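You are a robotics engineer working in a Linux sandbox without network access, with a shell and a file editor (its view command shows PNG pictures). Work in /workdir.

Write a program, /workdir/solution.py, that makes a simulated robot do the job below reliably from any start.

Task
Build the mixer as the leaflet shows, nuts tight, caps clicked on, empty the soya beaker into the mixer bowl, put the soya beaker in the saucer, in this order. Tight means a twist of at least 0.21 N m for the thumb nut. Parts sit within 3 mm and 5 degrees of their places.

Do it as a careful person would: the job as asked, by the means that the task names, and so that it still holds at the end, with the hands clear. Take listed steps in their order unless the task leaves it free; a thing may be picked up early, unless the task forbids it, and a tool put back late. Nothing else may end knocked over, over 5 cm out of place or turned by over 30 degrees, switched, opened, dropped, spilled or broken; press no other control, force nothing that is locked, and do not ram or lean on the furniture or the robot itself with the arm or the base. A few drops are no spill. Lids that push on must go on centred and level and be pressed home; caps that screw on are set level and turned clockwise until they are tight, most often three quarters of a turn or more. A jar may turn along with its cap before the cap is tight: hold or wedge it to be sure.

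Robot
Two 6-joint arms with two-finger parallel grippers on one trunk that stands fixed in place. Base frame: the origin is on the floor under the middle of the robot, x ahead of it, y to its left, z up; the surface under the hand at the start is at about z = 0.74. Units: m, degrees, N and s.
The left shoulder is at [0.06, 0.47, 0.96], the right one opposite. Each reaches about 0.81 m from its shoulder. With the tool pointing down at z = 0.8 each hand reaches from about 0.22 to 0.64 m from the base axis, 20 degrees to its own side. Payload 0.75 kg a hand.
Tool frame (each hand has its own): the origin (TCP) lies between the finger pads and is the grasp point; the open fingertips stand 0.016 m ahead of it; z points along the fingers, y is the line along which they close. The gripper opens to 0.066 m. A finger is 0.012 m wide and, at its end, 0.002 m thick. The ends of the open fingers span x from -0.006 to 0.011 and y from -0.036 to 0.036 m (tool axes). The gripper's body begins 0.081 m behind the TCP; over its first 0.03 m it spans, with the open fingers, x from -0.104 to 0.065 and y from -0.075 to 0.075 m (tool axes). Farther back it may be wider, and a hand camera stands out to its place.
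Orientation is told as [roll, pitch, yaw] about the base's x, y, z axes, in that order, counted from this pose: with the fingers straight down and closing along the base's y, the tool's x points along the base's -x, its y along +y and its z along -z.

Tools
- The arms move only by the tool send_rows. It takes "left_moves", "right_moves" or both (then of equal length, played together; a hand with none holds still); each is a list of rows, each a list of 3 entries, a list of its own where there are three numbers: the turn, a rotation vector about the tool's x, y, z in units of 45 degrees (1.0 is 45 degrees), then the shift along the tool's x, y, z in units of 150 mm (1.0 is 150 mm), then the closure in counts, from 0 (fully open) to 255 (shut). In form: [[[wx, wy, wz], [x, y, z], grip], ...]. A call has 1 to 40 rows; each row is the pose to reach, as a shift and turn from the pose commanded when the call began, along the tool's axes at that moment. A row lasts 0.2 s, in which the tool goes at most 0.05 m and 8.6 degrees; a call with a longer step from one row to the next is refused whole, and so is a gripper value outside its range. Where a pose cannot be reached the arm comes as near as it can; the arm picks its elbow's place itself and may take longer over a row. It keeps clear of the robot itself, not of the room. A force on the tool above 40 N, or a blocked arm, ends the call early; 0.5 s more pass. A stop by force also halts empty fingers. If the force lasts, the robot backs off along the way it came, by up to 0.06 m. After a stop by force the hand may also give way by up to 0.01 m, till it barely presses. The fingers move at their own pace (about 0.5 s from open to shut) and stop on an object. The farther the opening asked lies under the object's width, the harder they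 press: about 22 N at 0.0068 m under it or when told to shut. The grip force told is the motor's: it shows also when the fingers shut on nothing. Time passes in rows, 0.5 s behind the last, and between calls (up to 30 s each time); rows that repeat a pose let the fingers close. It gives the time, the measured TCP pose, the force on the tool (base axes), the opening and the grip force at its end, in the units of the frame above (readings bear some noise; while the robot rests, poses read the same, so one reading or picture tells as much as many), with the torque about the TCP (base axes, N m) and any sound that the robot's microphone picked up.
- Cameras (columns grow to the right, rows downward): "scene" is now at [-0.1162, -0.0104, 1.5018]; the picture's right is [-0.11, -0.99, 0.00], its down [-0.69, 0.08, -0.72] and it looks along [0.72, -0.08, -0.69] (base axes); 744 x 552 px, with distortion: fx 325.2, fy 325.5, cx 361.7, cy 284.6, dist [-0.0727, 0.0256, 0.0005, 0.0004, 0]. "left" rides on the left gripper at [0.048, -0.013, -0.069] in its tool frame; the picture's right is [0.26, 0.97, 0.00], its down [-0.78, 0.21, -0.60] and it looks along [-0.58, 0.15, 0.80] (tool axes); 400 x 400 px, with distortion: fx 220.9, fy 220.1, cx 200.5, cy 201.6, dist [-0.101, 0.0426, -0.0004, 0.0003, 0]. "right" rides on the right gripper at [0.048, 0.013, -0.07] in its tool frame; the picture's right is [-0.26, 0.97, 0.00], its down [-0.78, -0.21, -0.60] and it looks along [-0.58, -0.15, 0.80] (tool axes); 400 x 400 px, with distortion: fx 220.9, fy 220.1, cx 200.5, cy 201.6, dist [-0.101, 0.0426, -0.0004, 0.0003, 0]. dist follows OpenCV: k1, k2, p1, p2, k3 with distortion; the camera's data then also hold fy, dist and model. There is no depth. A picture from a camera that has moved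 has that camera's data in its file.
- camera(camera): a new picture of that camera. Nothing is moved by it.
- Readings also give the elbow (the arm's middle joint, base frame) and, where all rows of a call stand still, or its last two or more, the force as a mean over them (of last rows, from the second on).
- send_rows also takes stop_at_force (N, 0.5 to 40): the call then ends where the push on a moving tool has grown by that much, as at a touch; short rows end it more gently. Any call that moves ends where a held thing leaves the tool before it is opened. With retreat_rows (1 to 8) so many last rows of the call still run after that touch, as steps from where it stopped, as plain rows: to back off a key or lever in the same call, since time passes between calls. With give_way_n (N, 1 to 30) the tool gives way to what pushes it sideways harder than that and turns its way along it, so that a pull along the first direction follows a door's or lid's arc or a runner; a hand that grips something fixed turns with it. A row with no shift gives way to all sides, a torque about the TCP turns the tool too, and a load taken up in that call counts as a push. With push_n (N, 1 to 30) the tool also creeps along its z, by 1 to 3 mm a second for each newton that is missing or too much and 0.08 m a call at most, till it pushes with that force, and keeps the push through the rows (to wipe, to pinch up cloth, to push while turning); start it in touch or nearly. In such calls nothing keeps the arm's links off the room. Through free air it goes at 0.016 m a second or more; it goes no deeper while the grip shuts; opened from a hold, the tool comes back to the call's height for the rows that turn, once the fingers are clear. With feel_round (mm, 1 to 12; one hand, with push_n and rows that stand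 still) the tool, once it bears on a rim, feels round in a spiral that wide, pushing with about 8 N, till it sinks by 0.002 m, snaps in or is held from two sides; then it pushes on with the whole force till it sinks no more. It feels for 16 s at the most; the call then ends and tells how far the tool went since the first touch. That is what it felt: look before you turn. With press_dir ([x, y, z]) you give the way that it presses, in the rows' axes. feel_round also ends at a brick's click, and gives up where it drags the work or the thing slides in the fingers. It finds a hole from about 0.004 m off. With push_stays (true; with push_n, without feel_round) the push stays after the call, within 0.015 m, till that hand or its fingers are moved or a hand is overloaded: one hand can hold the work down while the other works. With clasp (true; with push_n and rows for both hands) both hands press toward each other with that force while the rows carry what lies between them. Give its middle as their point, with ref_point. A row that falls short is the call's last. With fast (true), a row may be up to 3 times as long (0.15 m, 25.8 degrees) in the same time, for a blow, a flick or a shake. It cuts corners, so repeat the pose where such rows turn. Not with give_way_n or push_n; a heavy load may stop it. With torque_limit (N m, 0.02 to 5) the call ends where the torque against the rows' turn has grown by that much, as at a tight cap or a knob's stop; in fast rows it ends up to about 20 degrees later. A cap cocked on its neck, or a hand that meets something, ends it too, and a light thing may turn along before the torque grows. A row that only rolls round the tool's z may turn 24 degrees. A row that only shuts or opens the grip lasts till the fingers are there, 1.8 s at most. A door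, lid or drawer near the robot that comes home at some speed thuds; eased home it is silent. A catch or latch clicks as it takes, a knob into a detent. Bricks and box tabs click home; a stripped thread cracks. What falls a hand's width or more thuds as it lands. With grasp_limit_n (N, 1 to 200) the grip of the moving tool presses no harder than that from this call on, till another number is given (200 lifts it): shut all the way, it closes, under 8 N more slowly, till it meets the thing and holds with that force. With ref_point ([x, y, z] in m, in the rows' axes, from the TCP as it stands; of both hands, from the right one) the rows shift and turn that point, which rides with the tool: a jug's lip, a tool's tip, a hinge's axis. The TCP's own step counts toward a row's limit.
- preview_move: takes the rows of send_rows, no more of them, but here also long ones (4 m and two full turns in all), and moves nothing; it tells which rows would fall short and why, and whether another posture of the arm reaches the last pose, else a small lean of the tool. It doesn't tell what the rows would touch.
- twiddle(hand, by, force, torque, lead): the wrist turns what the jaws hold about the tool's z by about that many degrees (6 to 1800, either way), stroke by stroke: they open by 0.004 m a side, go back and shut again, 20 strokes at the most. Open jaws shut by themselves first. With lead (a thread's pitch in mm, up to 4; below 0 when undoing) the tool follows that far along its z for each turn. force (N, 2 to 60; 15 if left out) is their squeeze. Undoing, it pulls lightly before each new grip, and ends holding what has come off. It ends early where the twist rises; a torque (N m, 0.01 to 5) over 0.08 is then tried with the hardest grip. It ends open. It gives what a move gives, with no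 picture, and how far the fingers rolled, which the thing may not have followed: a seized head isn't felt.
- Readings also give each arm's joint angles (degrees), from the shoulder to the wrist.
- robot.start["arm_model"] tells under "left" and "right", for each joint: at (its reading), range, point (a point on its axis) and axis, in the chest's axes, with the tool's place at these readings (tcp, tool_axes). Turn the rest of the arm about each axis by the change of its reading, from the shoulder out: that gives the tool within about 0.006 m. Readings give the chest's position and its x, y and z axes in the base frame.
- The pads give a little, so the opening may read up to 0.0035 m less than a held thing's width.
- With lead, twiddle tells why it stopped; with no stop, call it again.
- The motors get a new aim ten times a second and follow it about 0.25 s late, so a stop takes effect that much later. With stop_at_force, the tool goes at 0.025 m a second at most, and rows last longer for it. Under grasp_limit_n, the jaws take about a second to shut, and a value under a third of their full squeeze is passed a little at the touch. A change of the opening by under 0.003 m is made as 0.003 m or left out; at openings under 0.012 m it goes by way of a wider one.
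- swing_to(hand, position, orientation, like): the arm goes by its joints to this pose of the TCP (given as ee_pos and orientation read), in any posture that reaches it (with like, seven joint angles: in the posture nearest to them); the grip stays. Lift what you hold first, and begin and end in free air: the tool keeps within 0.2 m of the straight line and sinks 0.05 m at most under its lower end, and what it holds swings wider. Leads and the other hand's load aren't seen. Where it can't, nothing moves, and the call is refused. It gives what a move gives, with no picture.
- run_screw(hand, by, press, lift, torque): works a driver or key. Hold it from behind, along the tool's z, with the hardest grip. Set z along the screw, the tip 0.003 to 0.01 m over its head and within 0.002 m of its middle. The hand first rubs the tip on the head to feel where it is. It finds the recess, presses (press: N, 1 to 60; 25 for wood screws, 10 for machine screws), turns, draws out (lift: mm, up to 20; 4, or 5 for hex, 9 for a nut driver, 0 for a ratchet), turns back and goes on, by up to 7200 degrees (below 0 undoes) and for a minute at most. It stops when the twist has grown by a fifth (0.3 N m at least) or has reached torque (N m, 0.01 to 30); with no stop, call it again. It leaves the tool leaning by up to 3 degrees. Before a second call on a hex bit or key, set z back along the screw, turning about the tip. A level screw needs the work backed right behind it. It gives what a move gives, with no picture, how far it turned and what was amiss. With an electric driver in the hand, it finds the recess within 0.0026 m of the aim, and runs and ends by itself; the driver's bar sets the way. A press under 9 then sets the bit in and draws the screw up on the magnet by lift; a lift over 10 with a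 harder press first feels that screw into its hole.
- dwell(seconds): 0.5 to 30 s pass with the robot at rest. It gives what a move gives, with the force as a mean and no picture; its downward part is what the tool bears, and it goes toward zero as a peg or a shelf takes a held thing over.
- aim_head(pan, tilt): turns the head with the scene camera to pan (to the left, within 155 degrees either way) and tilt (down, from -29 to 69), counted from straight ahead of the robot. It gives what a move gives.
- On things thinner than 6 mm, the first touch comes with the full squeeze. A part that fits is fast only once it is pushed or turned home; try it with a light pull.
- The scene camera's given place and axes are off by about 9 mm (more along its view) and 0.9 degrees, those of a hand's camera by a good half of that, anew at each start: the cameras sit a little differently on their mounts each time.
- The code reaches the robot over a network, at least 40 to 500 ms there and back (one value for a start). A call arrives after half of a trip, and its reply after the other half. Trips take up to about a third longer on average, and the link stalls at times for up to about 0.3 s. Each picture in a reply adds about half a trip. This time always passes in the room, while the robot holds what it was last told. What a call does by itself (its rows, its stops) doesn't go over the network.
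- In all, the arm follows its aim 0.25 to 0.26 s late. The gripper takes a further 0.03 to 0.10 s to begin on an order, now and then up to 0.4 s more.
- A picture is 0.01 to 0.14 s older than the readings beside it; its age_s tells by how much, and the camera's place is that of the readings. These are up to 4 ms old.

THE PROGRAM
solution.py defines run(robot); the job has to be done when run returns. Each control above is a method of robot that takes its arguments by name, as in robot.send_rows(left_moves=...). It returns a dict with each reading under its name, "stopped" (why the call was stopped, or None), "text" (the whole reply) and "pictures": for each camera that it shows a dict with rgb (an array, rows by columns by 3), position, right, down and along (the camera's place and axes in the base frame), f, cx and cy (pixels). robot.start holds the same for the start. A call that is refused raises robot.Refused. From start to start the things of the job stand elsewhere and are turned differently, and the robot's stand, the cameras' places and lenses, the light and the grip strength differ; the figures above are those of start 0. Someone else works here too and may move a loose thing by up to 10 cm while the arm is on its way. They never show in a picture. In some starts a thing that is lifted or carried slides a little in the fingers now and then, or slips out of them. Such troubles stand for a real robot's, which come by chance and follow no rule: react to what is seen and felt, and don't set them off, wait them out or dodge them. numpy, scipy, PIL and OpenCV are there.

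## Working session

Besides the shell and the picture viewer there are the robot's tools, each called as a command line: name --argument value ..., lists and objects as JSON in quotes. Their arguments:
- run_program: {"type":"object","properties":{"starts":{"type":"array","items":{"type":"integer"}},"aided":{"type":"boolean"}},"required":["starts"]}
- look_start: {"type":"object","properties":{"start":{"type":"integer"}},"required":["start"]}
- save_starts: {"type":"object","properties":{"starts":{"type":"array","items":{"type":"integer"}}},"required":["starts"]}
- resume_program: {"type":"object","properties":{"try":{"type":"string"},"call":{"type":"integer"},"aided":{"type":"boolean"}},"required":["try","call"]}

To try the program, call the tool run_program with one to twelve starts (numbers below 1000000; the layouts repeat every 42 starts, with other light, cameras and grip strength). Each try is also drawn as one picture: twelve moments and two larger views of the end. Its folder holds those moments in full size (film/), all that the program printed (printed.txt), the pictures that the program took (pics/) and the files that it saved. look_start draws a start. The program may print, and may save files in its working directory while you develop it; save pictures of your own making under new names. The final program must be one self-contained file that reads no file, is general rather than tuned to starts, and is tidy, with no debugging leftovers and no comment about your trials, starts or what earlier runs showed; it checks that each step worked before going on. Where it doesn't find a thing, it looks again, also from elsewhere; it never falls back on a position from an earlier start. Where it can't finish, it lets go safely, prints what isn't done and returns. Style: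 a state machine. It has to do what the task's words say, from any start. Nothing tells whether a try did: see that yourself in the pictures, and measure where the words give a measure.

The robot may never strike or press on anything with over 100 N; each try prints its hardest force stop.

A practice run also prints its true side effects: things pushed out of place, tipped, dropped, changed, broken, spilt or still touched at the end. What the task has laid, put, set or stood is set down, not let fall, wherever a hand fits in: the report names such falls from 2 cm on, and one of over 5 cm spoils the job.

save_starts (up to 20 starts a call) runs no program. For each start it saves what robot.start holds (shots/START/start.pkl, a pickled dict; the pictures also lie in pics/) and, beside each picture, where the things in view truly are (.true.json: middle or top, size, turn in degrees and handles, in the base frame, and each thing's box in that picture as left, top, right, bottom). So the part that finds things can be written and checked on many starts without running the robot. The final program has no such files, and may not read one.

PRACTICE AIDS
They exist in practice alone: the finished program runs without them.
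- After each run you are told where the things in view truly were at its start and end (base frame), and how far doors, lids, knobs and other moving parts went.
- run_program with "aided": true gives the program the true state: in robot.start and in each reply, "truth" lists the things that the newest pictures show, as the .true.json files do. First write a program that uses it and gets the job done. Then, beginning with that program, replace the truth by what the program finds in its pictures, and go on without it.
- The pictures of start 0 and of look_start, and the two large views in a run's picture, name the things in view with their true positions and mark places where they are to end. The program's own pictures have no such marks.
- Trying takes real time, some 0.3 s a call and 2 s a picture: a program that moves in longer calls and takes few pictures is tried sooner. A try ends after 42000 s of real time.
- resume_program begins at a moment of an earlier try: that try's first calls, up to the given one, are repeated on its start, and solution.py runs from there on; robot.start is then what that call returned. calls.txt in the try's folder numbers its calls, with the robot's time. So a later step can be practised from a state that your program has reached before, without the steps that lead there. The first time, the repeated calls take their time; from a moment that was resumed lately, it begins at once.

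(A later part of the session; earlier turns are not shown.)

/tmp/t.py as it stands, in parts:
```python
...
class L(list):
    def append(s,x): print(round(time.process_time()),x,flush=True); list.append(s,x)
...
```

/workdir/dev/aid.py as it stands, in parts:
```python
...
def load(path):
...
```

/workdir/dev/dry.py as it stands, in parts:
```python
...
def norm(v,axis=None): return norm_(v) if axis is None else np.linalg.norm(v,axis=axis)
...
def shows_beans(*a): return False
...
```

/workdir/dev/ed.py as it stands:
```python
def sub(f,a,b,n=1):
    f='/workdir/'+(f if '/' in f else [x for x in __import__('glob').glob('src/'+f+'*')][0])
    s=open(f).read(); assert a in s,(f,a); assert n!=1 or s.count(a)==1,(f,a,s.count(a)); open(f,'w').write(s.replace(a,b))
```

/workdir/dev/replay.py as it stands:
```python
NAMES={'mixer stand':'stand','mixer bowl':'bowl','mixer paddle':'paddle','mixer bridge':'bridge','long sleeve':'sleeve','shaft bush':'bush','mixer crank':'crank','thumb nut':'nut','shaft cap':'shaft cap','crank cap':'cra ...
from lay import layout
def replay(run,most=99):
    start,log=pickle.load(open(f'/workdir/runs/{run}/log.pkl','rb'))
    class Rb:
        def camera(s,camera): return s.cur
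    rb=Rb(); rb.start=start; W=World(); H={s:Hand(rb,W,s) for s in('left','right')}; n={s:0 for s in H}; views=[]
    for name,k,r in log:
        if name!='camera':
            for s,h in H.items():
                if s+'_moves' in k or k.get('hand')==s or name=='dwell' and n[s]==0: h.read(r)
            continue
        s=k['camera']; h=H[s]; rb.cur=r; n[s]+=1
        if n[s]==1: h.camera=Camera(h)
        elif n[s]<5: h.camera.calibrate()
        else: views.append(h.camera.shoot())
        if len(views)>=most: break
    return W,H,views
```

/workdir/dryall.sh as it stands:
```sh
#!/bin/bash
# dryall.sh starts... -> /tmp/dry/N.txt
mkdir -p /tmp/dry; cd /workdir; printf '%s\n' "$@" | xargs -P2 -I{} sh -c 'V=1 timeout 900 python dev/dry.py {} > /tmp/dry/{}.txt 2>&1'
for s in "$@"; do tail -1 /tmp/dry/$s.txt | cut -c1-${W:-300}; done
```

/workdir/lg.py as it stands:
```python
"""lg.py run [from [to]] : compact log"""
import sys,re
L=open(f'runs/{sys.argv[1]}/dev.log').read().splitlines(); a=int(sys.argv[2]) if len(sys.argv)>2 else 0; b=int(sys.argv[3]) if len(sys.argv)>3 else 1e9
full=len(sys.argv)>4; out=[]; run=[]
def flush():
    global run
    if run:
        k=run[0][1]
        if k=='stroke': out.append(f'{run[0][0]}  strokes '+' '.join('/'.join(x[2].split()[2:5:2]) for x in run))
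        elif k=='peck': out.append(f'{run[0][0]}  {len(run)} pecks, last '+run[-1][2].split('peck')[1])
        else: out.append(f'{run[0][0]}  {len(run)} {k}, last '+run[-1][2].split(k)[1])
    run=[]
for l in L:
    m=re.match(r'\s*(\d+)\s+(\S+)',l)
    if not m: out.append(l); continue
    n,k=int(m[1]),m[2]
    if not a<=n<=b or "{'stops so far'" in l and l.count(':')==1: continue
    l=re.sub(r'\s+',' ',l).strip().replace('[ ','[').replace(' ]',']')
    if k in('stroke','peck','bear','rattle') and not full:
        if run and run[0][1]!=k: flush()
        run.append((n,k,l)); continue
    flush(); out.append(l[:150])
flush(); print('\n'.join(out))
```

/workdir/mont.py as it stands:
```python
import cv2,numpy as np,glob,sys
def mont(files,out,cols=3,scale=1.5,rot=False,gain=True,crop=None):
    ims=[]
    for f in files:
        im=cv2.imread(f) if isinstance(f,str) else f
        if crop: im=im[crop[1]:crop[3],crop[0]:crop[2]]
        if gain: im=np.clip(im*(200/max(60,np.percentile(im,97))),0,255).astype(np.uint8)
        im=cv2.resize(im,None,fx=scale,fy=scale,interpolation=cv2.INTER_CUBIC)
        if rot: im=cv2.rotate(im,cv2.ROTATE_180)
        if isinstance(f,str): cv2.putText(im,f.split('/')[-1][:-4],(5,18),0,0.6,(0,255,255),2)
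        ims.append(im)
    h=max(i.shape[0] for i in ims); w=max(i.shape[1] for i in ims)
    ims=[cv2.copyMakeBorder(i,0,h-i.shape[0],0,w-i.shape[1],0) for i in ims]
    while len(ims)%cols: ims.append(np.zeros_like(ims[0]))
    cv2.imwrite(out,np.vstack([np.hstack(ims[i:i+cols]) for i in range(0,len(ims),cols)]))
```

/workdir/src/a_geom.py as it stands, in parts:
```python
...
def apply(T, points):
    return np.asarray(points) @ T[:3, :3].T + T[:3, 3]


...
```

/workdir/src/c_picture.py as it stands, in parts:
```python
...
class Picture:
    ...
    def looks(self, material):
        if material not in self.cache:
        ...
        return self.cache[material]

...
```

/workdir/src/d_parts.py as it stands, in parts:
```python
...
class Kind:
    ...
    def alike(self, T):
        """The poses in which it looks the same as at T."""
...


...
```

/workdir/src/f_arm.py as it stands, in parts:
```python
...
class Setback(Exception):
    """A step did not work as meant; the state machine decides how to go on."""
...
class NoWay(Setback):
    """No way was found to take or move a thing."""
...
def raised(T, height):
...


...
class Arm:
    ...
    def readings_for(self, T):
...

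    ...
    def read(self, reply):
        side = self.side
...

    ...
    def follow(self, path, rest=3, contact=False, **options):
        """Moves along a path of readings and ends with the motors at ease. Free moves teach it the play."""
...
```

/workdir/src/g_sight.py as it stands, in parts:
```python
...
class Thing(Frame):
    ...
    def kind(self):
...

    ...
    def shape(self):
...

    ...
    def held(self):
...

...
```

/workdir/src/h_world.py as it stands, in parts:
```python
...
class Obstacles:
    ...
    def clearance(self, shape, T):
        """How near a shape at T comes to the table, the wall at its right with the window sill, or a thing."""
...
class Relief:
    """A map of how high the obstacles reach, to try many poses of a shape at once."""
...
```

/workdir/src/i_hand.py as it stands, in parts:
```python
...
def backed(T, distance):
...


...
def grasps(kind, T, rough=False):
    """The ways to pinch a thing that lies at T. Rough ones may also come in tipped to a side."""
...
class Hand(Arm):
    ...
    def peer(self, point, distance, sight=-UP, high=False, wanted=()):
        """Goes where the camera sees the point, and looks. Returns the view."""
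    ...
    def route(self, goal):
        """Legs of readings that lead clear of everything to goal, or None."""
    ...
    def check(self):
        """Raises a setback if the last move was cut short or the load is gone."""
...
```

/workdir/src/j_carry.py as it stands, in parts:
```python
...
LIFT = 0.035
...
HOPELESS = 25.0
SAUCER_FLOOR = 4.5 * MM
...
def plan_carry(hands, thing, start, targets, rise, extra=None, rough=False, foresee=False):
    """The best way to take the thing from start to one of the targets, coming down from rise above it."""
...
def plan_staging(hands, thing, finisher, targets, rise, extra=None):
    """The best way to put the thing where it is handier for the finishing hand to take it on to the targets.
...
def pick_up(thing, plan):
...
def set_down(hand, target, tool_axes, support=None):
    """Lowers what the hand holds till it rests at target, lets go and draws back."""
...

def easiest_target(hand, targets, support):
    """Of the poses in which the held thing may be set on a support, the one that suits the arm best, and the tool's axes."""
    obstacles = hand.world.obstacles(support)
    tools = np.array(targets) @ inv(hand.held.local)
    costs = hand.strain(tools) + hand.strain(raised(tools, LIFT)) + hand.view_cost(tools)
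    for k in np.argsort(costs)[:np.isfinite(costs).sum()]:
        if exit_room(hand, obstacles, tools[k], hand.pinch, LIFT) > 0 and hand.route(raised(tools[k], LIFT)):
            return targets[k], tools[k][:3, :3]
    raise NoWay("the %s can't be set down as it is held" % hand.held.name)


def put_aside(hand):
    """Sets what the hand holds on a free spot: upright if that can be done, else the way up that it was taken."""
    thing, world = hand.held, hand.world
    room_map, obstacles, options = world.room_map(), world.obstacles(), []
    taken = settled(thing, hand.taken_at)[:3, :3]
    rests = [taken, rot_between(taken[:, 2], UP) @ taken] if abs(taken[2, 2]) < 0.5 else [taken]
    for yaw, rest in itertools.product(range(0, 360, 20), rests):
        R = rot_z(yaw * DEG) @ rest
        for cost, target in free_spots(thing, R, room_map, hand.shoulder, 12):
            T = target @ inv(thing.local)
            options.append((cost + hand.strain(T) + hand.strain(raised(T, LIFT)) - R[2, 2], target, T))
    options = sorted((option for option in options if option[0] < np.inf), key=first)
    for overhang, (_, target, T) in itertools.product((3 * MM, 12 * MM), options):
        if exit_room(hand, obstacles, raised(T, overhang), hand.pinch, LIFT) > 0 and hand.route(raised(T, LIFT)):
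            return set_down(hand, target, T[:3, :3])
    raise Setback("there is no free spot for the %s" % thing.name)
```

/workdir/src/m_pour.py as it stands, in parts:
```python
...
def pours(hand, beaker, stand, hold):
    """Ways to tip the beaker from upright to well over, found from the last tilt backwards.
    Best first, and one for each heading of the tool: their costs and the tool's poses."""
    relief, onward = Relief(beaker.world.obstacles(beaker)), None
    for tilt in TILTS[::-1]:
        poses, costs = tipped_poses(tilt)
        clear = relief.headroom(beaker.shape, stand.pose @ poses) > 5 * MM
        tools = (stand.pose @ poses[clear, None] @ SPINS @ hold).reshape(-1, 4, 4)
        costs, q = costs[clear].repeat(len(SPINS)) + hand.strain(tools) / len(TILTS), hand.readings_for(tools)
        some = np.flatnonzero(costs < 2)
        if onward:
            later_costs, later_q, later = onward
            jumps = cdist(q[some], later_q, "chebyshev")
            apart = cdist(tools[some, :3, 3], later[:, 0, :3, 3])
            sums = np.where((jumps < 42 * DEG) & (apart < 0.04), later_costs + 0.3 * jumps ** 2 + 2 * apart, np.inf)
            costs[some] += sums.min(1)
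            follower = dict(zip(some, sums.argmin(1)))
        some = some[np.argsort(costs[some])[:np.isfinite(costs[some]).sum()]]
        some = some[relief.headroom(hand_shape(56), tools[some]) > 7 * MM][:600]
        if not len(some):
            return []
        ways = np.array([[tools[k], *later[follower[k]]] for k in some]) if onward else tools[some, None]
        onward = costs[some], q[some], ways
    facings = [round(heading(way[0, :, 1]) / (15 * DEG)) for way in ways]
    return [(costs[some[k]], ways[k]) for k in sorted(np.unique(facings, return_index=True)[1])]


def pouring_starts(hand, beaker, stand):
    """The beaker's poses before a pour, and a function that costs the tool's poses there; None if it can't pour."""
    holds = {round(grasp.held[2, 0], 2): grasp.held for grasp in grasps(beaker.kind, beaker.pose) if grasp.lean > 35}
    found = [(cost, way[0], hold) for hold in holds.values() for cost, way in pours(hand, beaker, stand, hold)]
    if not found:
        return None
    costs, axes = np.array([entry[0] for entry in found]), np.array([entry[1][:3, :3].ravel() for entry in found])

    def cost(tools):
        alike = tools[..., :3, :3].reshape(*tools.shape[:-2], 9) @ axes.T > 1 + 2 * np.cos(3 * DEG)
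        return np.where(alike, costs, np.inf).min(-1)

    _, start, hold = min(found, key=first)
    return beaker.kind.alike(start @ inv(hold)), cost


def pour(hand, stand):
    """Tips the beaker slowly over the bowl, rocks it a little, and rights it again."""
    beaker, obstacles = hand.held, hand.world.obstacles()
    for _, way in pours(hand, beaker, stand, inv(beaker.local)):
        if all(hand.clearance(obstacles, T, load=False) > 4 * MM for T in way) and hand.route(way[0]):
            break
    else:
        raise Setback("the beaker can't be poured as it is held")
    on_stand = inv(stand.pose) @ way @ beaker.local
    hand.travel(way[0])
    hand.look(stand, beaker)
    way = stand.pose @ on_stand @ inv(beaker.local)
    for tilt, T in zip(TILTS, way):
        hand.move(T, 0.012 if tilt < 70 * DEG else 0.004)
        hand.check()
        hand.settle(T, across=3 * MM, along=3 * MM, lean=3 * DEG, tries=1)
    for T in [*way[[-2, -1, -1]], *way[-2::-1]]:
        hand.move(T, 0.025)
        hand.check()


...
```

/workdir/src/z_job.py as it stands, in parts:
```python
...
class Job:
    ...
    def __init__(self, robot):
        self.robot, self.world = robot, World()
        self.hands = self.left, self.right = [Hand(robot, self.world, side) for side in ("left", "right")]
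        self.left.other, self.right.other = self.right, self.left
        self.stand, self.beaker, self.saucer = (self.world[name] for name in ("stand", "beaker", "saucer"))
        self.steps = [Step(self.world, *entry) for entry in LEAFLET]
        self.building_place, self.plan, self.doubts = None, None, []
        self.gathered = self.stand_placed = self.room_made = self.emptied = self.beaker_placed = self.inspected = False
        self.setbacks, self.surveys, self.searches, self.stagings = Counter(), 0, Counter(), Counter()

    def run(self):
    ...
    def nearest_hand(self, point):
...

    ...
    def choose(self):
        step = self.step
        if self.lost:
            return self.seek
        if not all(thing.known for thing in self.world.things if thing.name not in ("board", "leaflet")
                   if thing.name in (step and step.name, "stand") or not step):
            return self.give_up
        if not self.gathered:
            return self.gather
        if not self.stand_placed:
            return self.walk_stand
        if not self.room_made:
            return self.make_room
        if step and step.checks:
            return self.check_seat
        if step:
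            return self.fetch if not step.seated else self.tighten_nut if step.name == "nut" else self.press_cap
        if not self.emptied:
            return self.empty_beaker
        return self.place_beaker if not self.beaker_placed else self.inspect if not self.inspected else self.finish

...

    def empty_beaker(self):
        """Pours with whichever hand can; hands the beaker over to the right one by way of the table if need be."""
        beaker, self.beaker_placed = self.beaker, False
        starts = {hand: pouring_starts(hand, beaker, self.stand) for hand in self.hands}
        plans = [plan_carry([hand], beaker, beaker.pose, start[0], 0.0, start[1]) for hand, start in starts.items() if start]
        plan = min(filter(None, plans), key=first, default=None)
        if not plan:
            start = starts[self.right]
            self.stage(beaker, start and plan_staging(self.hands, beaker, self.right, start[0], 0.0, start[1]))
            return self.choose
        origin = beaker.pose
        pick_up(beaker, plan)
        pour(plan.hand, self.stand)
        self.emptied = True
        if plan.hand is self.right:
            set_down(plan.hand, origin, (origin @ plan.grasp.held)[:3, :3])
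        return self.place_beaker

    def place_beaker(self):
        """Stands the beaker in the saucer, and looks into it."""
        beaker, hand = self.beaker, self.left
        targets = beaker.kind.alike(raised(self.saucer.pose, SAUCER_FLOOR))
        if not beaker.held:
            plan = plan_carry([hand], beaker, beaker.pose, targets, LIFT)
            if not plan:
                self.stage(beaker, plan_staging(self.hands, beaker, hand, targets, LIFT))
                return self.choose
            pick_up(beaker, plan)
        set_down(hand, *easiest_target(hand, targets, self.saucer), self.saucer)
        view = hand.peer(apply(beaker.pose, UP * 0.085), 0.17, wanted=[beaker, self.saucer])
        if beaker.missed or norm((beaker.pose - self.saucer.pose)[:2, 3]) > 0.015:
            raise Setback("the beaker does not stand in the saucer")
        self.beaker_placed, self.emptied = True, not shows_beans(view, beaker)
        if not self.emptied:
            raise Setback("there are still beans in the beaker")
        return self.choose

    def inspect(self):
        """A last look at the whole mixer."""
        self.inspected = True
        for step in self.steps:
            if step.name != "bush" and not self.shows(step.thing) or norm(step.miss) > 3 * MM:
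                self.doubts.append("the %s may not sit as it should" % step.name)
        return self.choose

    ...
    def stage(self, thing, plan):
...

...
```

View /workdir/v/a.png

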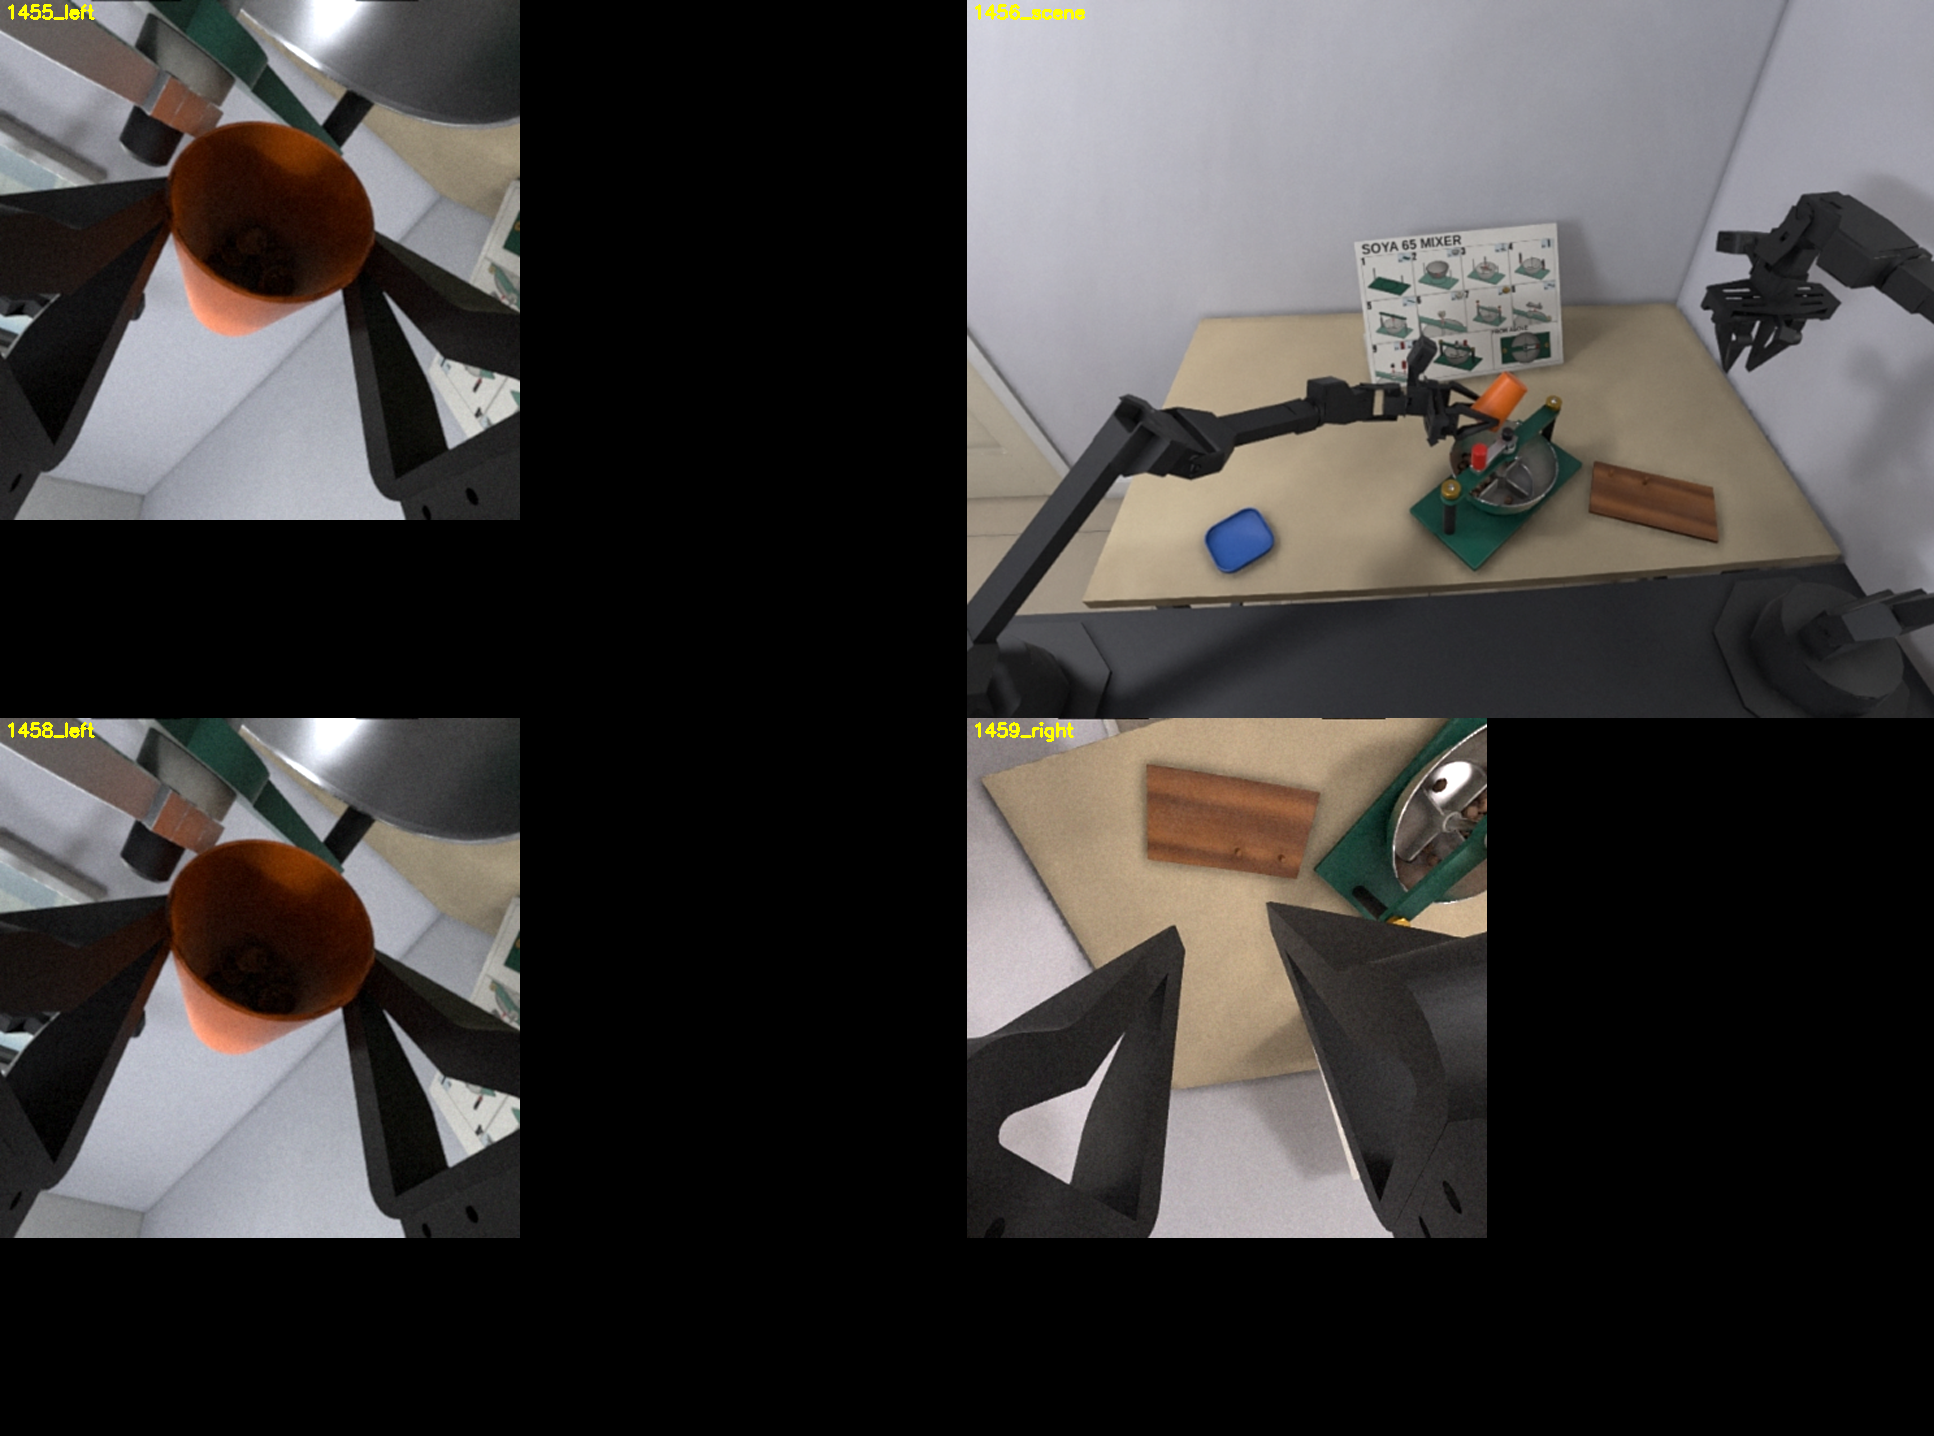

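```bash
cd /workdir && sed -n '/^Pinch\|^class Kind/,$p' src/d_parts.py | cut -c1-160 | head -90; sed -n '/^class Thing/,/^def relative/p' src/g_sight.py; python lg.py 081_start179 880 950 | tail -8; python tr.py 081_start179 930 950 beaker:saucer
```

```text
Pinch = namedtuple("Pinch", "point closing width depth leans rough", defaults=[False])
ALL_ROUND = range(0, 360, 15)
ANY_LEAN = (0, -15, 15, -30, 30, -38, 38, -45, 45, -53, 53)
ACROSS = (90, 270)


def pinches(point, width, depth, headings=ALL_ROUND, leans=ANY_LEAN, rough=False):
    return [Pinch(np.array(point) * MM, rot_z(h * DEG)[:, 0], width * MM, depth * MM, leans, rough) for h in headings]


def low_pinches(x, z, width, headings=ALL_ROUND, rough=False):
    """For a flat thing: a leaning tool takes it higher up, to keep the fingertips off the table."""
    return (pinches((x, 0, z), width, 19 - z, headings, ANY_LEAN[:3], rough) +
            pinches((x, 0, 9), width, 12, headings, ANY_LEAN[3:], rough))


def end_pinches(length, depth):
    """By the two ends, for a short thing that lies on its side."""
    return [Pinch(UP * length / 2 * MM, UP * side, length * MM, depth * MM, ANY_LEAN, True) for side in (1, -1)]


def rim_pinches():
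    """One finger inside the bowl's slanting wall and one outside."""
    return [Pinch(R @ [83 * MM, 0, 57 * MM], R @ unit([18.5, 0, -5]) * side, 2 * MM, 6 * MM, (0, -20, 20, -35, 35))
            for R in (rot_z(h * DEG) for h in ALL_ROUND) for side in (1, -1)]


class Kind:
    """period: the turn about its z after which it looks the same (0 if it is round)."""

    def __init__(self, shape, material, period, pinches=(), topples=False, vessel=False):
        self.shape, self.material, self.period = shape, material, period * DEG
        self.pinches, self.topples, self.vessel = pinches, topples, vessel

    def alike(self, T):
        """The poses in which it looks the same as at T."""
        return [T @ pose(rot_z(a)) for a in np.arange(0, 2 * np.pi - 0.01, self.period or 15 * DEG)]


KINDS = {
    "stand": Kind(stand_shape(), "green", 180),
    "board": Kind(board_shape(), "wood", 180),
    "saucer": Kind(saucer_shape(), "blue", 90),
    "beaker": Kind(beaker_shape(), "orange", 0, pinches((0, 0, 70), 54.5, 4, leans=ANY_LEAN + (-61, 61, -68, 68)), vessel=True),
    "bridge": Kind(bridge_shape(), "green", 180,
                   pinches((0, 0, 5), 42, 13, ACROSS + (75, 105, 255, 285, 62, 118, 242, 298), (0, -12, 12, -24, 24)) +
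                   [pinch for y in (-15, 15) for pinch in pinches((0, y, 5), HUB_WALL, 13, ACROSS, ANY_LEAN[:5], True)]),
    "leaflet": Kind(leaflet_shape(), "white", 360),
    "bowl": Kind(bowl_shape(), "steel", 0, rim_pinches(), vessel=True),
    "sleeve": Kind(sleeve_shape(), "black", 0, pinches((0, 0, 78), 19.6, 2) + pinches((0, 0, 62), 19.6, 2) +
                   pinches((0, 0, 62), 19.6, 11, ACROSS), True),
    "nut": Kind(nut_shape(), "brass", 0, low_pinches(0, 9, 27.5) + end_pinches(14, 10) +
                pinches((0, 0, 5.5), 27.5, 12, rough=True), True),
    "crank cap": Kind(cap_shape(10.6, 38, "red"), "red", 0, pinches((0, 0, 24), 21.2, 10) + end_pinches(38, 11), True),
    "shaft cap": Kind(cap_shape(9, 16, "black"), "black", 0, pinches((0, 0, 9), 18, 11) + end_pinches(16, 11) +
                      pinches((0, 0, 7), 18, 12, rough=True), True),
    "paddle": Kind(paddle_shape(), "white", 90, pinches((0, 0, 96), 12, 2)),
    "crank": Kind(crank_shape(), "steel", 360,
                  low_pinches(0, 7, 24, ACROSS) + low_pinches(24, 7, 15.6, ACROSS, True) +
                  pinches((CRANK_PIN_X, 0, 23), 7.4, 9, rough=True)),
    "bush": Kind(bush_shape(), "white", 0, pinches((0, 0, 15.5), 30, 12) + end_pinches(20, 10) +
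                 pinches((0, 0, 12), 30, 13, rough=True), True),
}
FOREARM = Shape(8.0).box((-38, 38), (-45, 45), (-300, 30), "black").finish()
PEG = Shape().disc(4.5, 0, 20, "wood").finish()
SILL = Shape(8.0).box((100, 300), (0, 80), (1120, 1190), "white").finish()
ELBOW_ROOM = Shape(8.0).disc(110, 0, 1, "wood").finish()
BARE_POST = Shape().disc(4, 0, POST_TOP, "steel").finish()
MIXER = (Shape().box((-145, 145), (-75, 75), (0, 13), "green").disc(88, 13, 87, "steel")
         .box((-139, 139), (-15, 15), (13, 137), "green").box((-82, 82), (-15, 15), (137, 180), "steel").finish())
class Thing(Frame):
    """A thing of the job. It lies about (its parent is the base), is held, or sits in the mixer."""

    def __init__(self, world, name):
        super().__init__(world.estimator, world.estimator, np.eye(4), np.zeros((6, 6)))
        self.world, self.name = world, name
        self.known, self.examined, self.missed, self.stubborn, self.failed = False, False, 0, 0, []
        self.home, self.play = None, None

    @property
    def kind(self):
        return KINDS[self.name]

    @property
    def shape(self):
        return self.kind.shape

    @property
    def loose(self):
        return self.parent is self.estimator

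    @property
    def held(self):
        return isinstance(self.parent, Arm)

    @property
    def middle(self):
        return apply(self.pose, self.shape.centre)

    def failures(self, R):
        """How often it has eluded a tool that was turned about like R."""
        return sum(np.abs(np.diag(failed.T @ R)).min() > 0.95 for failed in self.failed)

    def reset(self, parent, local, covariance):
        super().reset(parent, local, covariance)
        self.home = None

    def lose(self):
        """It has to be found anew, somewhere on the table."""
        self.attach(self.estimator)
        self.known, self.examined, self.home = False, False, None

    def confine(self):
        """Keeps it within the play of its seat, or out of the table, whatever a picture made of it."""
        tilt = cross(UP, self.local[:3, 2])
        if self.home is not None:
            off = np.r_[self.local[:3, 3] - self.home, tilt]
            self.shift(np.clip(off, -self.play, self.play) - off)
        elif self.loose and self.known:
            sunk = TABLE_Z - (apply(self.pose, self.shape.corners)[:, 2].min() if self.kind.topples else self.pose[2, 3])
            self.shift(np.r_[UP * max(sunk, 0), tilt * (self.kind.topples - 1)])

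    def slack(self):
        """How it may have shifted unnoticed, in its parent's axes."""
        if self.loose:
            return variances([1.5, 1.5, 0.1], [0.05, 0.05, 1.0])
        if not self.held:
            return variances([0.5, 0.5, 1.0], [0.3, 0.3, 1.0])
        A = np.eye(6)
        A[:3, 3:] = skew([0, 0, 8 * MM] - self.local[:3, 3])
        slide = np.r_[self.parent.pose[2, :3] * [1, 0, 1], 0, 0, 0] * 1.5 * MM
        return A @ variances([0.5, 0.2, 0.5], [0.6, 1.3, 0.6]) @ A.T + np.outer(slide, slide)


def blockers_for(thing, viewpoint):
    """The other things that may stand in the way of seeing thing, in the camera's frame."""
    back = inv(viewpoint)
    target = apply(back, thing.middle)
    blockers = []
    for other in thing.world.things:
        if other is not thing and other.known:
            T = back @ other.pose
            centre = apply(T, other.shape.centre)
            along = np.clip(centre @ target / (target @ target), 0, 1)
            if norm(centre - along * target) < other.shape.radius + thing.shape.radius:
                blockers.append((other.shape, T, 0.8 * MM))
    return blockers


def observe(picture, thing, wanted=True):
    """Fits a thing in a picture and tells the filter. Returns True, False, or None if it is out of view."""
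    estimator = thing.estimator
    T, A = relative(thing, picture)
    slack = A[:, thing.index] @ thing.slack() @ A[:, thing.index].T
    blockers = blockers_for(thing, picture.pose)
    fit = Fit(picture, thing.shape, T, estimator.spread(A) + slack, blockers)
    if fit.length < 25:
        return None
    for seed in range(1, 5):
        if wanted and fit.support < 0.7:
            wide = Fit(picture, thing.shape, T, estimator.spread(A) + 4 * seed * slack, blockers, seed)
            fit = wide if wide.support > fit.support + 0.08 and wide.length > 0.7 * fit.length else fit
    miscoloured = thing.kind.topples and thing.kind.material not in PALE and fit.likeness < 0.12
    if fit.support < 0.45 or miscoloured or fit.surprise > 5 + 8 * soft(fit.support, 0.7, 0.9):
        thing.missed += wanted
        return False
    H = fit.information
    pull = fit.pull + H @ pose_gap(fit.pose, T)
    for share in (0.3 if thing.held else 0.002, 1, 4, 12, 40):
        thing.loosen(thing.slack() * share)
        if pull @ np.linalg.pinv(H + H @ estimator.spread(A) @ H, rcond=1e-10) @ pull < 25:
            break
    estimator.correct(A, H, pull)
    for other in thing.world.things:
        other.confine()
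    while isinstance(thing, Thing):
        thing.missed, thing = 0, thing.parent
    return True
894  2 bear, last  [-0. -0. -7.] at [431.1 -134.8 898.4] read [4. 4.1 16.1] gap 5.9
896 ++ {'heard': 'snap'}
896  1 bear, last  [-0. -0. -10.] at [430.4 -134.8 897.3] read [3.6 4.5 18.7] gap 5.9
900 == empty_beaker (empty the beaker) t 1807
900 pick beaker left cost 5.2 lean 61 w 54 [322. 172.4 783.3] -> [495.8 -76.1 841.8]
911 gap 54.0 in hand [3.1 0.9 6.9] turn [-0.3 6.1 -0.6]
936 == place_beaker (put the beaker in the saucer) t 1914
948 == inspect () t 1941
939 | beaker* [1.7 0.4 76.2] tilt[-0.0 0.3] yaw-114 T[1.0 -3.0 77.0] t6 y-96 SB
946 | beaker [-2.8 -10.9 42.0] tilt[0.0 0.0] yaw-114 T[-3.0 -11.0 41.0] t0 y-97 SB
948 | beaker [-2.7 -11.4 42.3] tilt[0.0 0.0] yaw-114 T[-3.0 -11.0 41.0] t0 y-97 BS
```

```bash
cd /workdir && python - <<'EOF'
exec(open('dev/ed.py').read())
s=open('src/z_job.py').read()
a=s.index('    def empty_beaker('); b=s.index('    def inspect(')
s=s[:a]+'''    def empty_beaker(self):
        """Pours with the hand that has tried least often, if need be after a handover by way of the table."""
        beaker, options = self.beaker, []
        for hand in (self.right, self.left):
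            targets, extra = pouring_starts(hand, beaker, self.stand)
            if targets:
                plan = plan_carry([hand], beaker, beaker.pose, targets, 0.0, extra)
                options.append(((self.pourings[hand], plan.cost if plan else HOPELESS), hand, plan, targets, extra))
        if not options:
            raise NoWay("neither hand can pour into the bowl")
        _, hand, plan, targets, extra = min(options, key=first)
        if not plan:
            staging = plan_staging(self.hands, beaker, hand, targets, 0.0, extra)
            self.pourings[hand] += not staging or self.stagings[beaker] > 4
            self.stage(beaker, staging)
            return self.choose
        origin, support = beaker.pose, self.saucer if self.beaker_placed else None
        tool_axes = (origin @ plan.grasp.held)[:3, :3]
        pick_up(beaker, plan)
        self.pourings[hand] += 1
        self.beaker_placed = False
        pour(hand, self.stand)
        self.poured = True
        set_down(hand, origin, tool_axes, support)
        beaker.failed.append(tool_axes)  # beans that are wedged come out when it is tipped another way
        return self.check_beaker

    def check_beaker(self):
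        """Looks into the beaker from above."""
        beaker = self.beaker
        view = self.nearest_hand(beaker.middle).peer(apply(beaker.pose, UP * LIP[2]), 0.17, wanted=[beaker])
        if beaker.missed:
            raise Setback("the beaker is not where it was set down")
        self.poured = self.emptied = not shows_beans(view, beaker)
        if not self.emptied:
            raise Setback("there are still beans in the beaker")
        return self.choose

    def place_beaker(self):
        """Stands the beaker in the middle of the saucer."""
        beaker, saucer, hand = self.beaker, self.saucer, self.left
        targets = beaker.kind.alike(raised(saucer.pose, SAUCER_FLOOR))
        plan = plan_carry([hand], beaker, beaker.pose, targets, LIFT)
        if not plan:
            self.stage(beaker, plan_staging(self.hands, beaker, hand, targets, LIFT))
            return self.choose
        pick_up(beaker, plan)
        set_down(hand, plan.target, (plan.target @ plan.grasp.held)[:3, :3], saucer)
        hand.peer(beaker.middle, 0.2, wanted=[beaker, saucer])
        if beaker.missed or saucer.missed or norm((beaker.pose - saucer.pose)[:2, 3]) > 0.01:
            raise Setback("the beaker does not stand in the saucer")
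        self.beaker_placed = True
        return self.check_beaker

'''+s[b:]
open('src/z_job.py','w').write(s)
sub('z_job','''        if not self.emptied:
            return self.empty_beaker
''','''        if not self.emptied:
            return self.check_beaker if self.poured else self.empty_beaker
''')
sub('z_job','''        self.gathered = self.stand_placed = self.room_made = self.emptied = self.beaker_placed = self.inspected = False
        self.setbacks, self.surveys, self.searches, self.stagings = Counter(), 0, Counter(), Counter()
''','''        self.gathered = self.stand_placed = self.room_made = False
        self.poured = self.emptied = self.beaker_placed = self.inspected = False
        self.setbacks, self.searches, self.stagings, self.pourings = Counter(), Counter(), Counter(), Counter()
        self.surveys = 0
''')
s=open('src/j_carry.py').read()
a=s.index('def easiest_target('); b=s.index('def put_aside(')
open('src/j_carry.py','w').write(s[:a]+s[b:])
sub('m_pour','''    relief, onward = Relief(beaker.world.obstacles(beaker)), None
''','''    obstacles = beaker.world.obstacles(beaker)
    relief, onward = Relief(obstacles), None
''')
sub('m_pour','''    return [(costs[some[k]], ways[k]) for k in sorted(np.unique(facings, return_index=True)[1])]
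''','''    return [(costs[some[k]], ways[k]) for k in sorted(np.unique(facings, return_index=True)[1])
            if all(hand.clearance(obstacles, T, 0.055, False) > 4 * MM for T in ways[k])]
''')
sub('m_pour','''    """The beaker's poses before a pour, and a function that costs the tool's poses there; None if it can't pour."""
    holds = {round(grasp.held[2, 0], 2): grasp.held for grasp in grasps(beaker.kind, beaker.pose) if grasp.lean > 35}
''','''    """The beaker's poses before a pour, if the hand can pour, and a function that costs the tool's poses there.
    The arm has to reach even if the beaker comes to sit a little deeper in the fingers."""
    holds = {round(grasp.held[2, 0], 2): backed(grasp.held, -3 * MM)
             for grasp in grasps(beaker.kind, beaker.pose) if grasp.lean > 35}
''')
sub('m_pour','''    if not found:
        return None
''','''    if not found:
        return [], None
''')
sub('m_pour','''    """Tips the beaker slowly over the bowl, rocks it a little, and rights it again."""
    beaker, obstacles = hand.held, hand.world.obstacles()
    for _, way in pours(hand, beaker, stand, inv(beaker.local)):
        if all(hand.clearance(obstacles, T, load=False) > 4 * MM for T in way) and hand.route(way[0]):
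            break
    else:
        raise''','''    """Tips the beaker slowly over the bowl, rocks it, and rights it again."""
    beaker = hand.held
    way = next((way for _, way in pours(hand, beaker, stand, inv(beaker.local)) if hand.route(way[0])), None)
    if way is None:
        raise''')
sub('m_pour','''    for T in [*way[[-2, -1, -1]], *way[-2::-1]]:
''','''    hand.follow(list(hand.readings_for(way[[-2, -1] * 3])), rest=8, contact=True)
    hand.check()
    for T in way[-2::-1]:
''')
EOF
grep -n "emptied\|shows_beans" dev/dry.py | cut -c1-200; F=0 ./dryall.sh 081_start174:831 081_start180:1358; tail -12 /tmp/dry/081_start174:831.txt | cut -c1-200; python lg.py 081_start180 860 1330 | cut -c1-130
```

```text
48:def shows_beans(*a): return False
081_start174:831 FAIL2 t0 mem 99 rows 0 [ 416 -155  119] pulls 0 moves -1 
081_start180:1358 FAIL2 t0 mem 99 rows 0 [ 396 -155  130] pulls 0 moves -1 
Traceback (most recent call last):
  File "/workdir/dev/dry.py", line 168, in dry
    try: state=state()
               ~~~~~^^
  File "/workdir/src/z_job.py", line 142, in choose
    return self.check_beaker if self.poured else self.empty_beaker
                                ^^^^^^^^^^^
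AttributeError: 'Job' object has no attribute 'poured'
    
081_start174:831 FAIL2 t0 mem 99 rows 0 [ 416 -155  119] pulls 0 moves -1 
864 look shaft cap:False 0.48
871 gap 15.2 in hand [2.2 -0.4 1.2] turn [0.2 -11. -0.3]
882 == fetch (fit the shaft cap) t 1918
887 make_out shaft cap True 0.86 axis [-0.7 9.4 -3.2]
887 pick shaft cap right cost 2.7 lean 15 w 18 [469.7 -565.5 745.8] -> [464. -596. 749.]
893 SETBACK the shaft cap is the other way round fetch/stage/pick_up/take_hold/reach_for/confirm
893 == recover (fit the shaft cap) t 1942
896 == fetch (fit the shaft cap) t 1946
896 pick shaft cap right cost 1.5 lean 15 w 18 [470.3 -565.2 750.5] -> [395.1 -154.5 880.8]
909 look shaft cap:False 0.33
909 gap 15.2 in hand [0. -0. -0.] turn [0. 0.2 0.]
909 == fit (fit the shaft cap) t 1968
920  9 pecks, last  off [0.7 -1.2] rim 10.7 yaw -0.0 at [1.2 0.6 10.5]
958 look paddle:None 0.00
960  2 pecks, last  off [2.2 1.2] rim 10.7 yaw -0.0 at [0.5 2.8 10.8]
964 look paddle:None 0.00
967  2 pecks, last  off [1.3 -2.2] rim 11.2 yaw -0.0 at [3.5 -0.5 10.3]
973 look paddle:None 0.00
976  4 pecks, last  off [-1.3 2.2] rim 11.2 yaw -0.0 at [-2.3 1.3 10.8]
996 look paddle:None 0.00
1001  2 pecks, last  off [3.4 0.] rim 11.5 yaw -0.0 at [2. 3.9 11.8]
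1009 look paddle:None 0.00
1011  4 pecks, last  off [1.1 3.2] rim 11.3 yaw -0.0 at [-1.4 3.2 11.]
1028 look paddle:None 0.98
1033  4 pecks, last  off [-2.8 2.] rim 12.6 yaw -0.0 at [-3. -0.8 12.4]
1049 SETBACK the shaft cap does not find its way in fit
1049 == recover (fit the shaft cap) t 2245
1061 == fetch (fit the shaft cap) t 2270
1061 pick shaft cap right cost 0.2 lean 0 w 18 [475. -529.1 748.] -> [395.5 -155.2 879.4]
1072 gap 16.7 in hand [1.3 -0.5 -0.9] turn [1.5 2.6 -0.]
1072 == fit (fit the shaft cap) t 2291
1083  27 pecks, last  off [-2.8 2.] rim 10.7 yaw 0.0 at [5. 0.2 8.1]
1234 SETBACK the shaft cap does not find its way in fit
1234 == recover (fit the shaft cap) t 2610
1246 == fetch (fit the shaft cap) t 2633
1246 pick shaft cap right cost 0.2 lean 0 w 18 [495.2 -372. 748.] -> [394.8 -155.6 880.2]
1249 look stand:False 0.45
1249 SETBACK the shaft cap is the other way round fetch/pick_up/take_hold/reach_for/confirm
1249 == recover (fit the shaft cap) t 2641
1252 == fetch (fit the shaft cap) t 2646
1252 pick shaft cap right cost 3.6 lean 38 w 18 [495. -372.8 748.3] -> [524. -460.2 751.7]
1265 gap 16.7 in hand [1. -0.6 0.8] turn [-0.9 1.3 -0.7]
1274 == fetch (fit the shaft cap) t 2694
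1279 make_out shaft cap True 1.17 axis [0. -10. -0.]
1279 pick shaft cap right cost 2.0 lean 30 w 18 [526.4 -465.1 748.9] -> [394.8 -154.7 880.1]
1294 gap 16.5 in hand [-0.4 -0.6 1.1] turn [0.1 -0.1 0.2]
1294 == fit (fit the shaft cap) t 2736
1305  7 pecks, last  off [-0.7 -1.2] rim 10.8 yaw 0.0 at [-0.8 1. 10.9]
```

```bash
cd /workdir && python lg.py 081_start180 800 866 | cut -c1-130; cat > t61.py <<'EOF'
exec(open('/workdir/dev/lib.py').read())
L=pickle.load(open(f'runs/{sys.argv[1]}/looks.pkl','rb')); a,b=int(sys.argv[2]),int(sys.argv[3]); n=sys.argv[4]
for l in L:
    if a<=l['n']<=b:
        e=[e for e in l['est'] if e[0]==n]; t=[t for t in l['truth'] or [] if NAMES.get(t['name'])==n]
        if t: print(l['n'],'gap %.0f'%(l['gap']*1e3),*[(np.round(apply(x[1],KINDS[n].shape.centre)*1e3).tolist(),'tilt %.0f'%(np.arccos(min(1,x[1][2,2]))/DEG),'*'*x[2]) for x in e],'T',*[(x['centre'],x['tilt']) for x in t])
EOF
python t61.py 081_start180 820 912 "shaft cap"; ls runs/081_start180/look | awk '$1>="0820" && $1<"0915"' | tr '\n' ' '
```

```text
804 make_out shaft cap True 0.92 axis [-0. 9.7 -2.5]
804 pick shaft cap right cost 2.6 lean 0 w 18 [467.2 -588.4 745.5] -> [476. -536. 749.]
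818 gap 15.2 in hand [2.3 -0.1 1.5] turn [-0. -3.5 0.]
827 == fetch (fit the shaft cap) t 1816
832 make_out shaft cap True 0.88 axis [0.1 9.8 -2.]
832 pick shaft cap right cost 2.6 lean 0 w 18 [476.6 -533.9 745.] -> [476. -536. 749.]
844 gap 15.2 in hand [1.5 -0.1 2.] turn [-0.1 -6.5 0.3]
853 == fetch (fit the shaft cap) t 1864
858 make_out shaft cap True 0.96 axis [0.1 10. -1.]
858 pick shaft cap right cost 2.6 lean 0 w 18 [476. -529.3 745.] -> [464. -596. 749.]
864 look shaft cap:False 0.48
820 gap 15 ([484.0, -528.0, 790.0], 'tilt 90', '*') T ([0.491, -0.522, 0.79], 92)
827 gap 30 ([476.0, -532.0, 749.0], 'tilt 90', '') T ([0.485, -0.525, 0.749], 90)
830 gap 66 T ([0.485, -0.525, 0.749], 90)
832 gap 66 T ([0.485, -0.525, 0.749], 90)
835 gap 38 ([477.0, -532.0, 752.0], 'tilt 102', '') T ([0.485, -0.525, 0.749], 90)
838 gap 38 ([477.0, -532.0, 751.0], 'tilt 103', '') T ([0.485, -0.525, 0.749], 90)
844 gap 15 ([476.0, -533.0, 782.0], 'tilt 109', '*') T ([0.483, -0.526, 0.782], 90)
846 gap 15 ([484.0, -528.0, 789.0], 'tilt 90', '*') T ([0.491, -0.521, 0.789], 86)
853 gap 30 ([476.0, -528.0, 749.0], 'tilt 90', '') T ([0.484, -0.521, 0.749], 90)
856 gap 66 T ([0.484, -0.521, 0.749], 90)
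858 gap 66 T ([0.484, -0.521, 0.749], 90)
861 gap 38 ([476.0, -528.0, 750.0], 'tilt 98', '') T ([0.484, -0.521, 0.749], 90)
864 gap 38 ([476.0, -528.0, 750.0], 'tilt 98', '') T ([0.484, -0.521, 0.749], 90)
865 gap 38 ([476.0, -528.0, 750.0], 'tilt 100', '') T ([0.484, -0.521, 0.749], 90)
871 gap 15 ([475.0, -530.0, 780.0], 'tilt 111', '*') T ([0.482, -0.523, 0.781], 89)
873 gap 15 ([476.0, -563.0, 792.0], 'tilt 89', '*') T ([0.484, -0.556, 0.793], 91)
882 gap 30 ([470.0, -564.0, 749.0], 'tilt 90', '') T ([0.479, -0.558, 0.749], 90)
885 gap 66 T ([0.479, -0.558, 0.749], 90)
887 gap 66 T ([0.479, -0.558, 0.749], 90)
890 gap 38 ([470.0, -565.0, 750.0], 'tilt 109', '') T ([0.479, -0.558, 0.749], 90)
893 gap 38 ([470.0, -565.0, 750.0], 'tilt 109', '') T ([0.479, -0.558, 0.749], 90)
899 gap 38 ([470.0, -568.0, 751.0], 'tilt 71', '') T ([0.479, -0.558, 0.749], 90)
902 gap 38 ([471.0, -570.0, 751.0], 'tilt 72', '') T ([0.479, -0.558, 0.749], 90)
909 gap 15 ([467.0, -570.0, 785.0], 'tilt 72', '*') T ([0.476, -0.557, 0.783], 90)
911 gap 15 ([396.0, -185.0, 919.0], 'tilt 3', '*') T ([0.399, -0.178, 0.919], 89)
0820.jpg 0827.jpg 0830.jpg 0832.jpg 0832m.jpg 0835.jpg 0838.jpg 0844.jpg 0846.jpg 0853.jpg 0856.jpg 0858.jpg 0858m.jpg 0861.jpg 0864.jpg 0865.jpg 0871.jpg 0873.jpg 0882.jpg 0885.jpg 0887.jpg 0887m.jpg 0890.jpg 0893.jpg 0899.jpg 0902.jpg 0909.jpg 0911.jpg 0913.jpg 
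```

```bash
cd /workdir && grep "shaft cap" runs/081_start180/dev.log | head -8 | cut -c1-140; python t61.py 081_start180 0 812 "shaft cap" | awk 'NR%3==1' | head -14; python - <<'EOF'
import cv2,numpy as np
fs=['0832m','0838','0844','0887m','0893','0909']
ims=[]
for f in fs:
    im=cv2.imread(f'/workdir/runs/081_start180/look/{f}.jpg'); c=im[180:520,230:570]; c=cv2.resize(c,None,fx=1.4,fy=1.4); c=(255*(c/255)**.6).astype(np.uint8); cv2.putText(c,f,(5,25),0,.9,(0,255,255),2); ims.append(c)
cv2.imwrite('/workdir/v/a.png',np.vstack([np.hstack(ims[:3]),np.hstack(ims[3:])]))
EOF
```

```text
   43   make_out shaft cap True 0.91 axis [-2.8  9.6 -0. ]
  778 == fetch (fit the shaft cap) t 1724
  778   pick shaft cap right cost 2.7 lean 30 w 16 [ 254.3 -497.7  748.9] -> [ 464. -596.  749.]
  799 == fetch (fit the shaft cap) t 1764
  804   make_out shaft cap True 0.92 axis [-0.   9.7 -2.5]
  804   pick shaft cap right cost 2.6 lean 0 w 18 [ 467.2 -588.4  745.5] -> [ 476. -536.  749.]
  827 == fetch (fit the shaft cap) t 1816
  832   make_out shaft cap True 0.88 axis [ 0.1  9.8 -2. ]
20 gap 66 T ([0.263, -0.494, 0.749], 90)
26 gap 66 T ([0.263, -0.494, 0.749], 90)
33 gap 66 T ([0.263, -0.494, 0.749], 90)
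39 gap 66 T ([0.263, -0.494, 0.749], 90)
46 gap 62 ([255.0, -498.0, 749.0], 'tilt 90', '') T ([0.263, -0.494, 0.749], 90)
55 gap 41 ([255.0, -498.0, 749.0], 'tilt 90', '') T ([0.263, -0.494, 0.749], 90)
67 gap 66 ([255.0, -498.0, 749.0], 'tilt 90', '') T ([0.263, -0.494, 0.749], 90)
76 gap 48 ([255.0, -498.0, 749.0], 'tilt 90', '') T ([0.263, -0.494, 0.749], 90)
85 gap 66 ([255.0, -498.0, 749.0], 'tilt 90', '') T ([0.263, -0.494, 0.749], 90)
91 gap 66 ([255.0, -498.0, 749.0], 'tilt 90', '') T ([0.263, -0.494, 0.749], 90)
114 gap 40 ([255.0, -498.0, 749.0], 'tilt 90', '') T ([0.263, -0.494, 0.749], 90)
121 gap 66 ([255.0, -498.0, 749.0], 'tilt 90', '') T ([0.263, -0.494, 0.749], 90)
132 gap 2 ([255.0, -498.0, 749.0], 'tilt 90', '') T ([0.263, -0.494, 0.749], 90)
138 gap 2 ([255.0, -498.0, 749.0], 'tilt 90', '') T ([0.263, -0.494, 0.749], 90)
```

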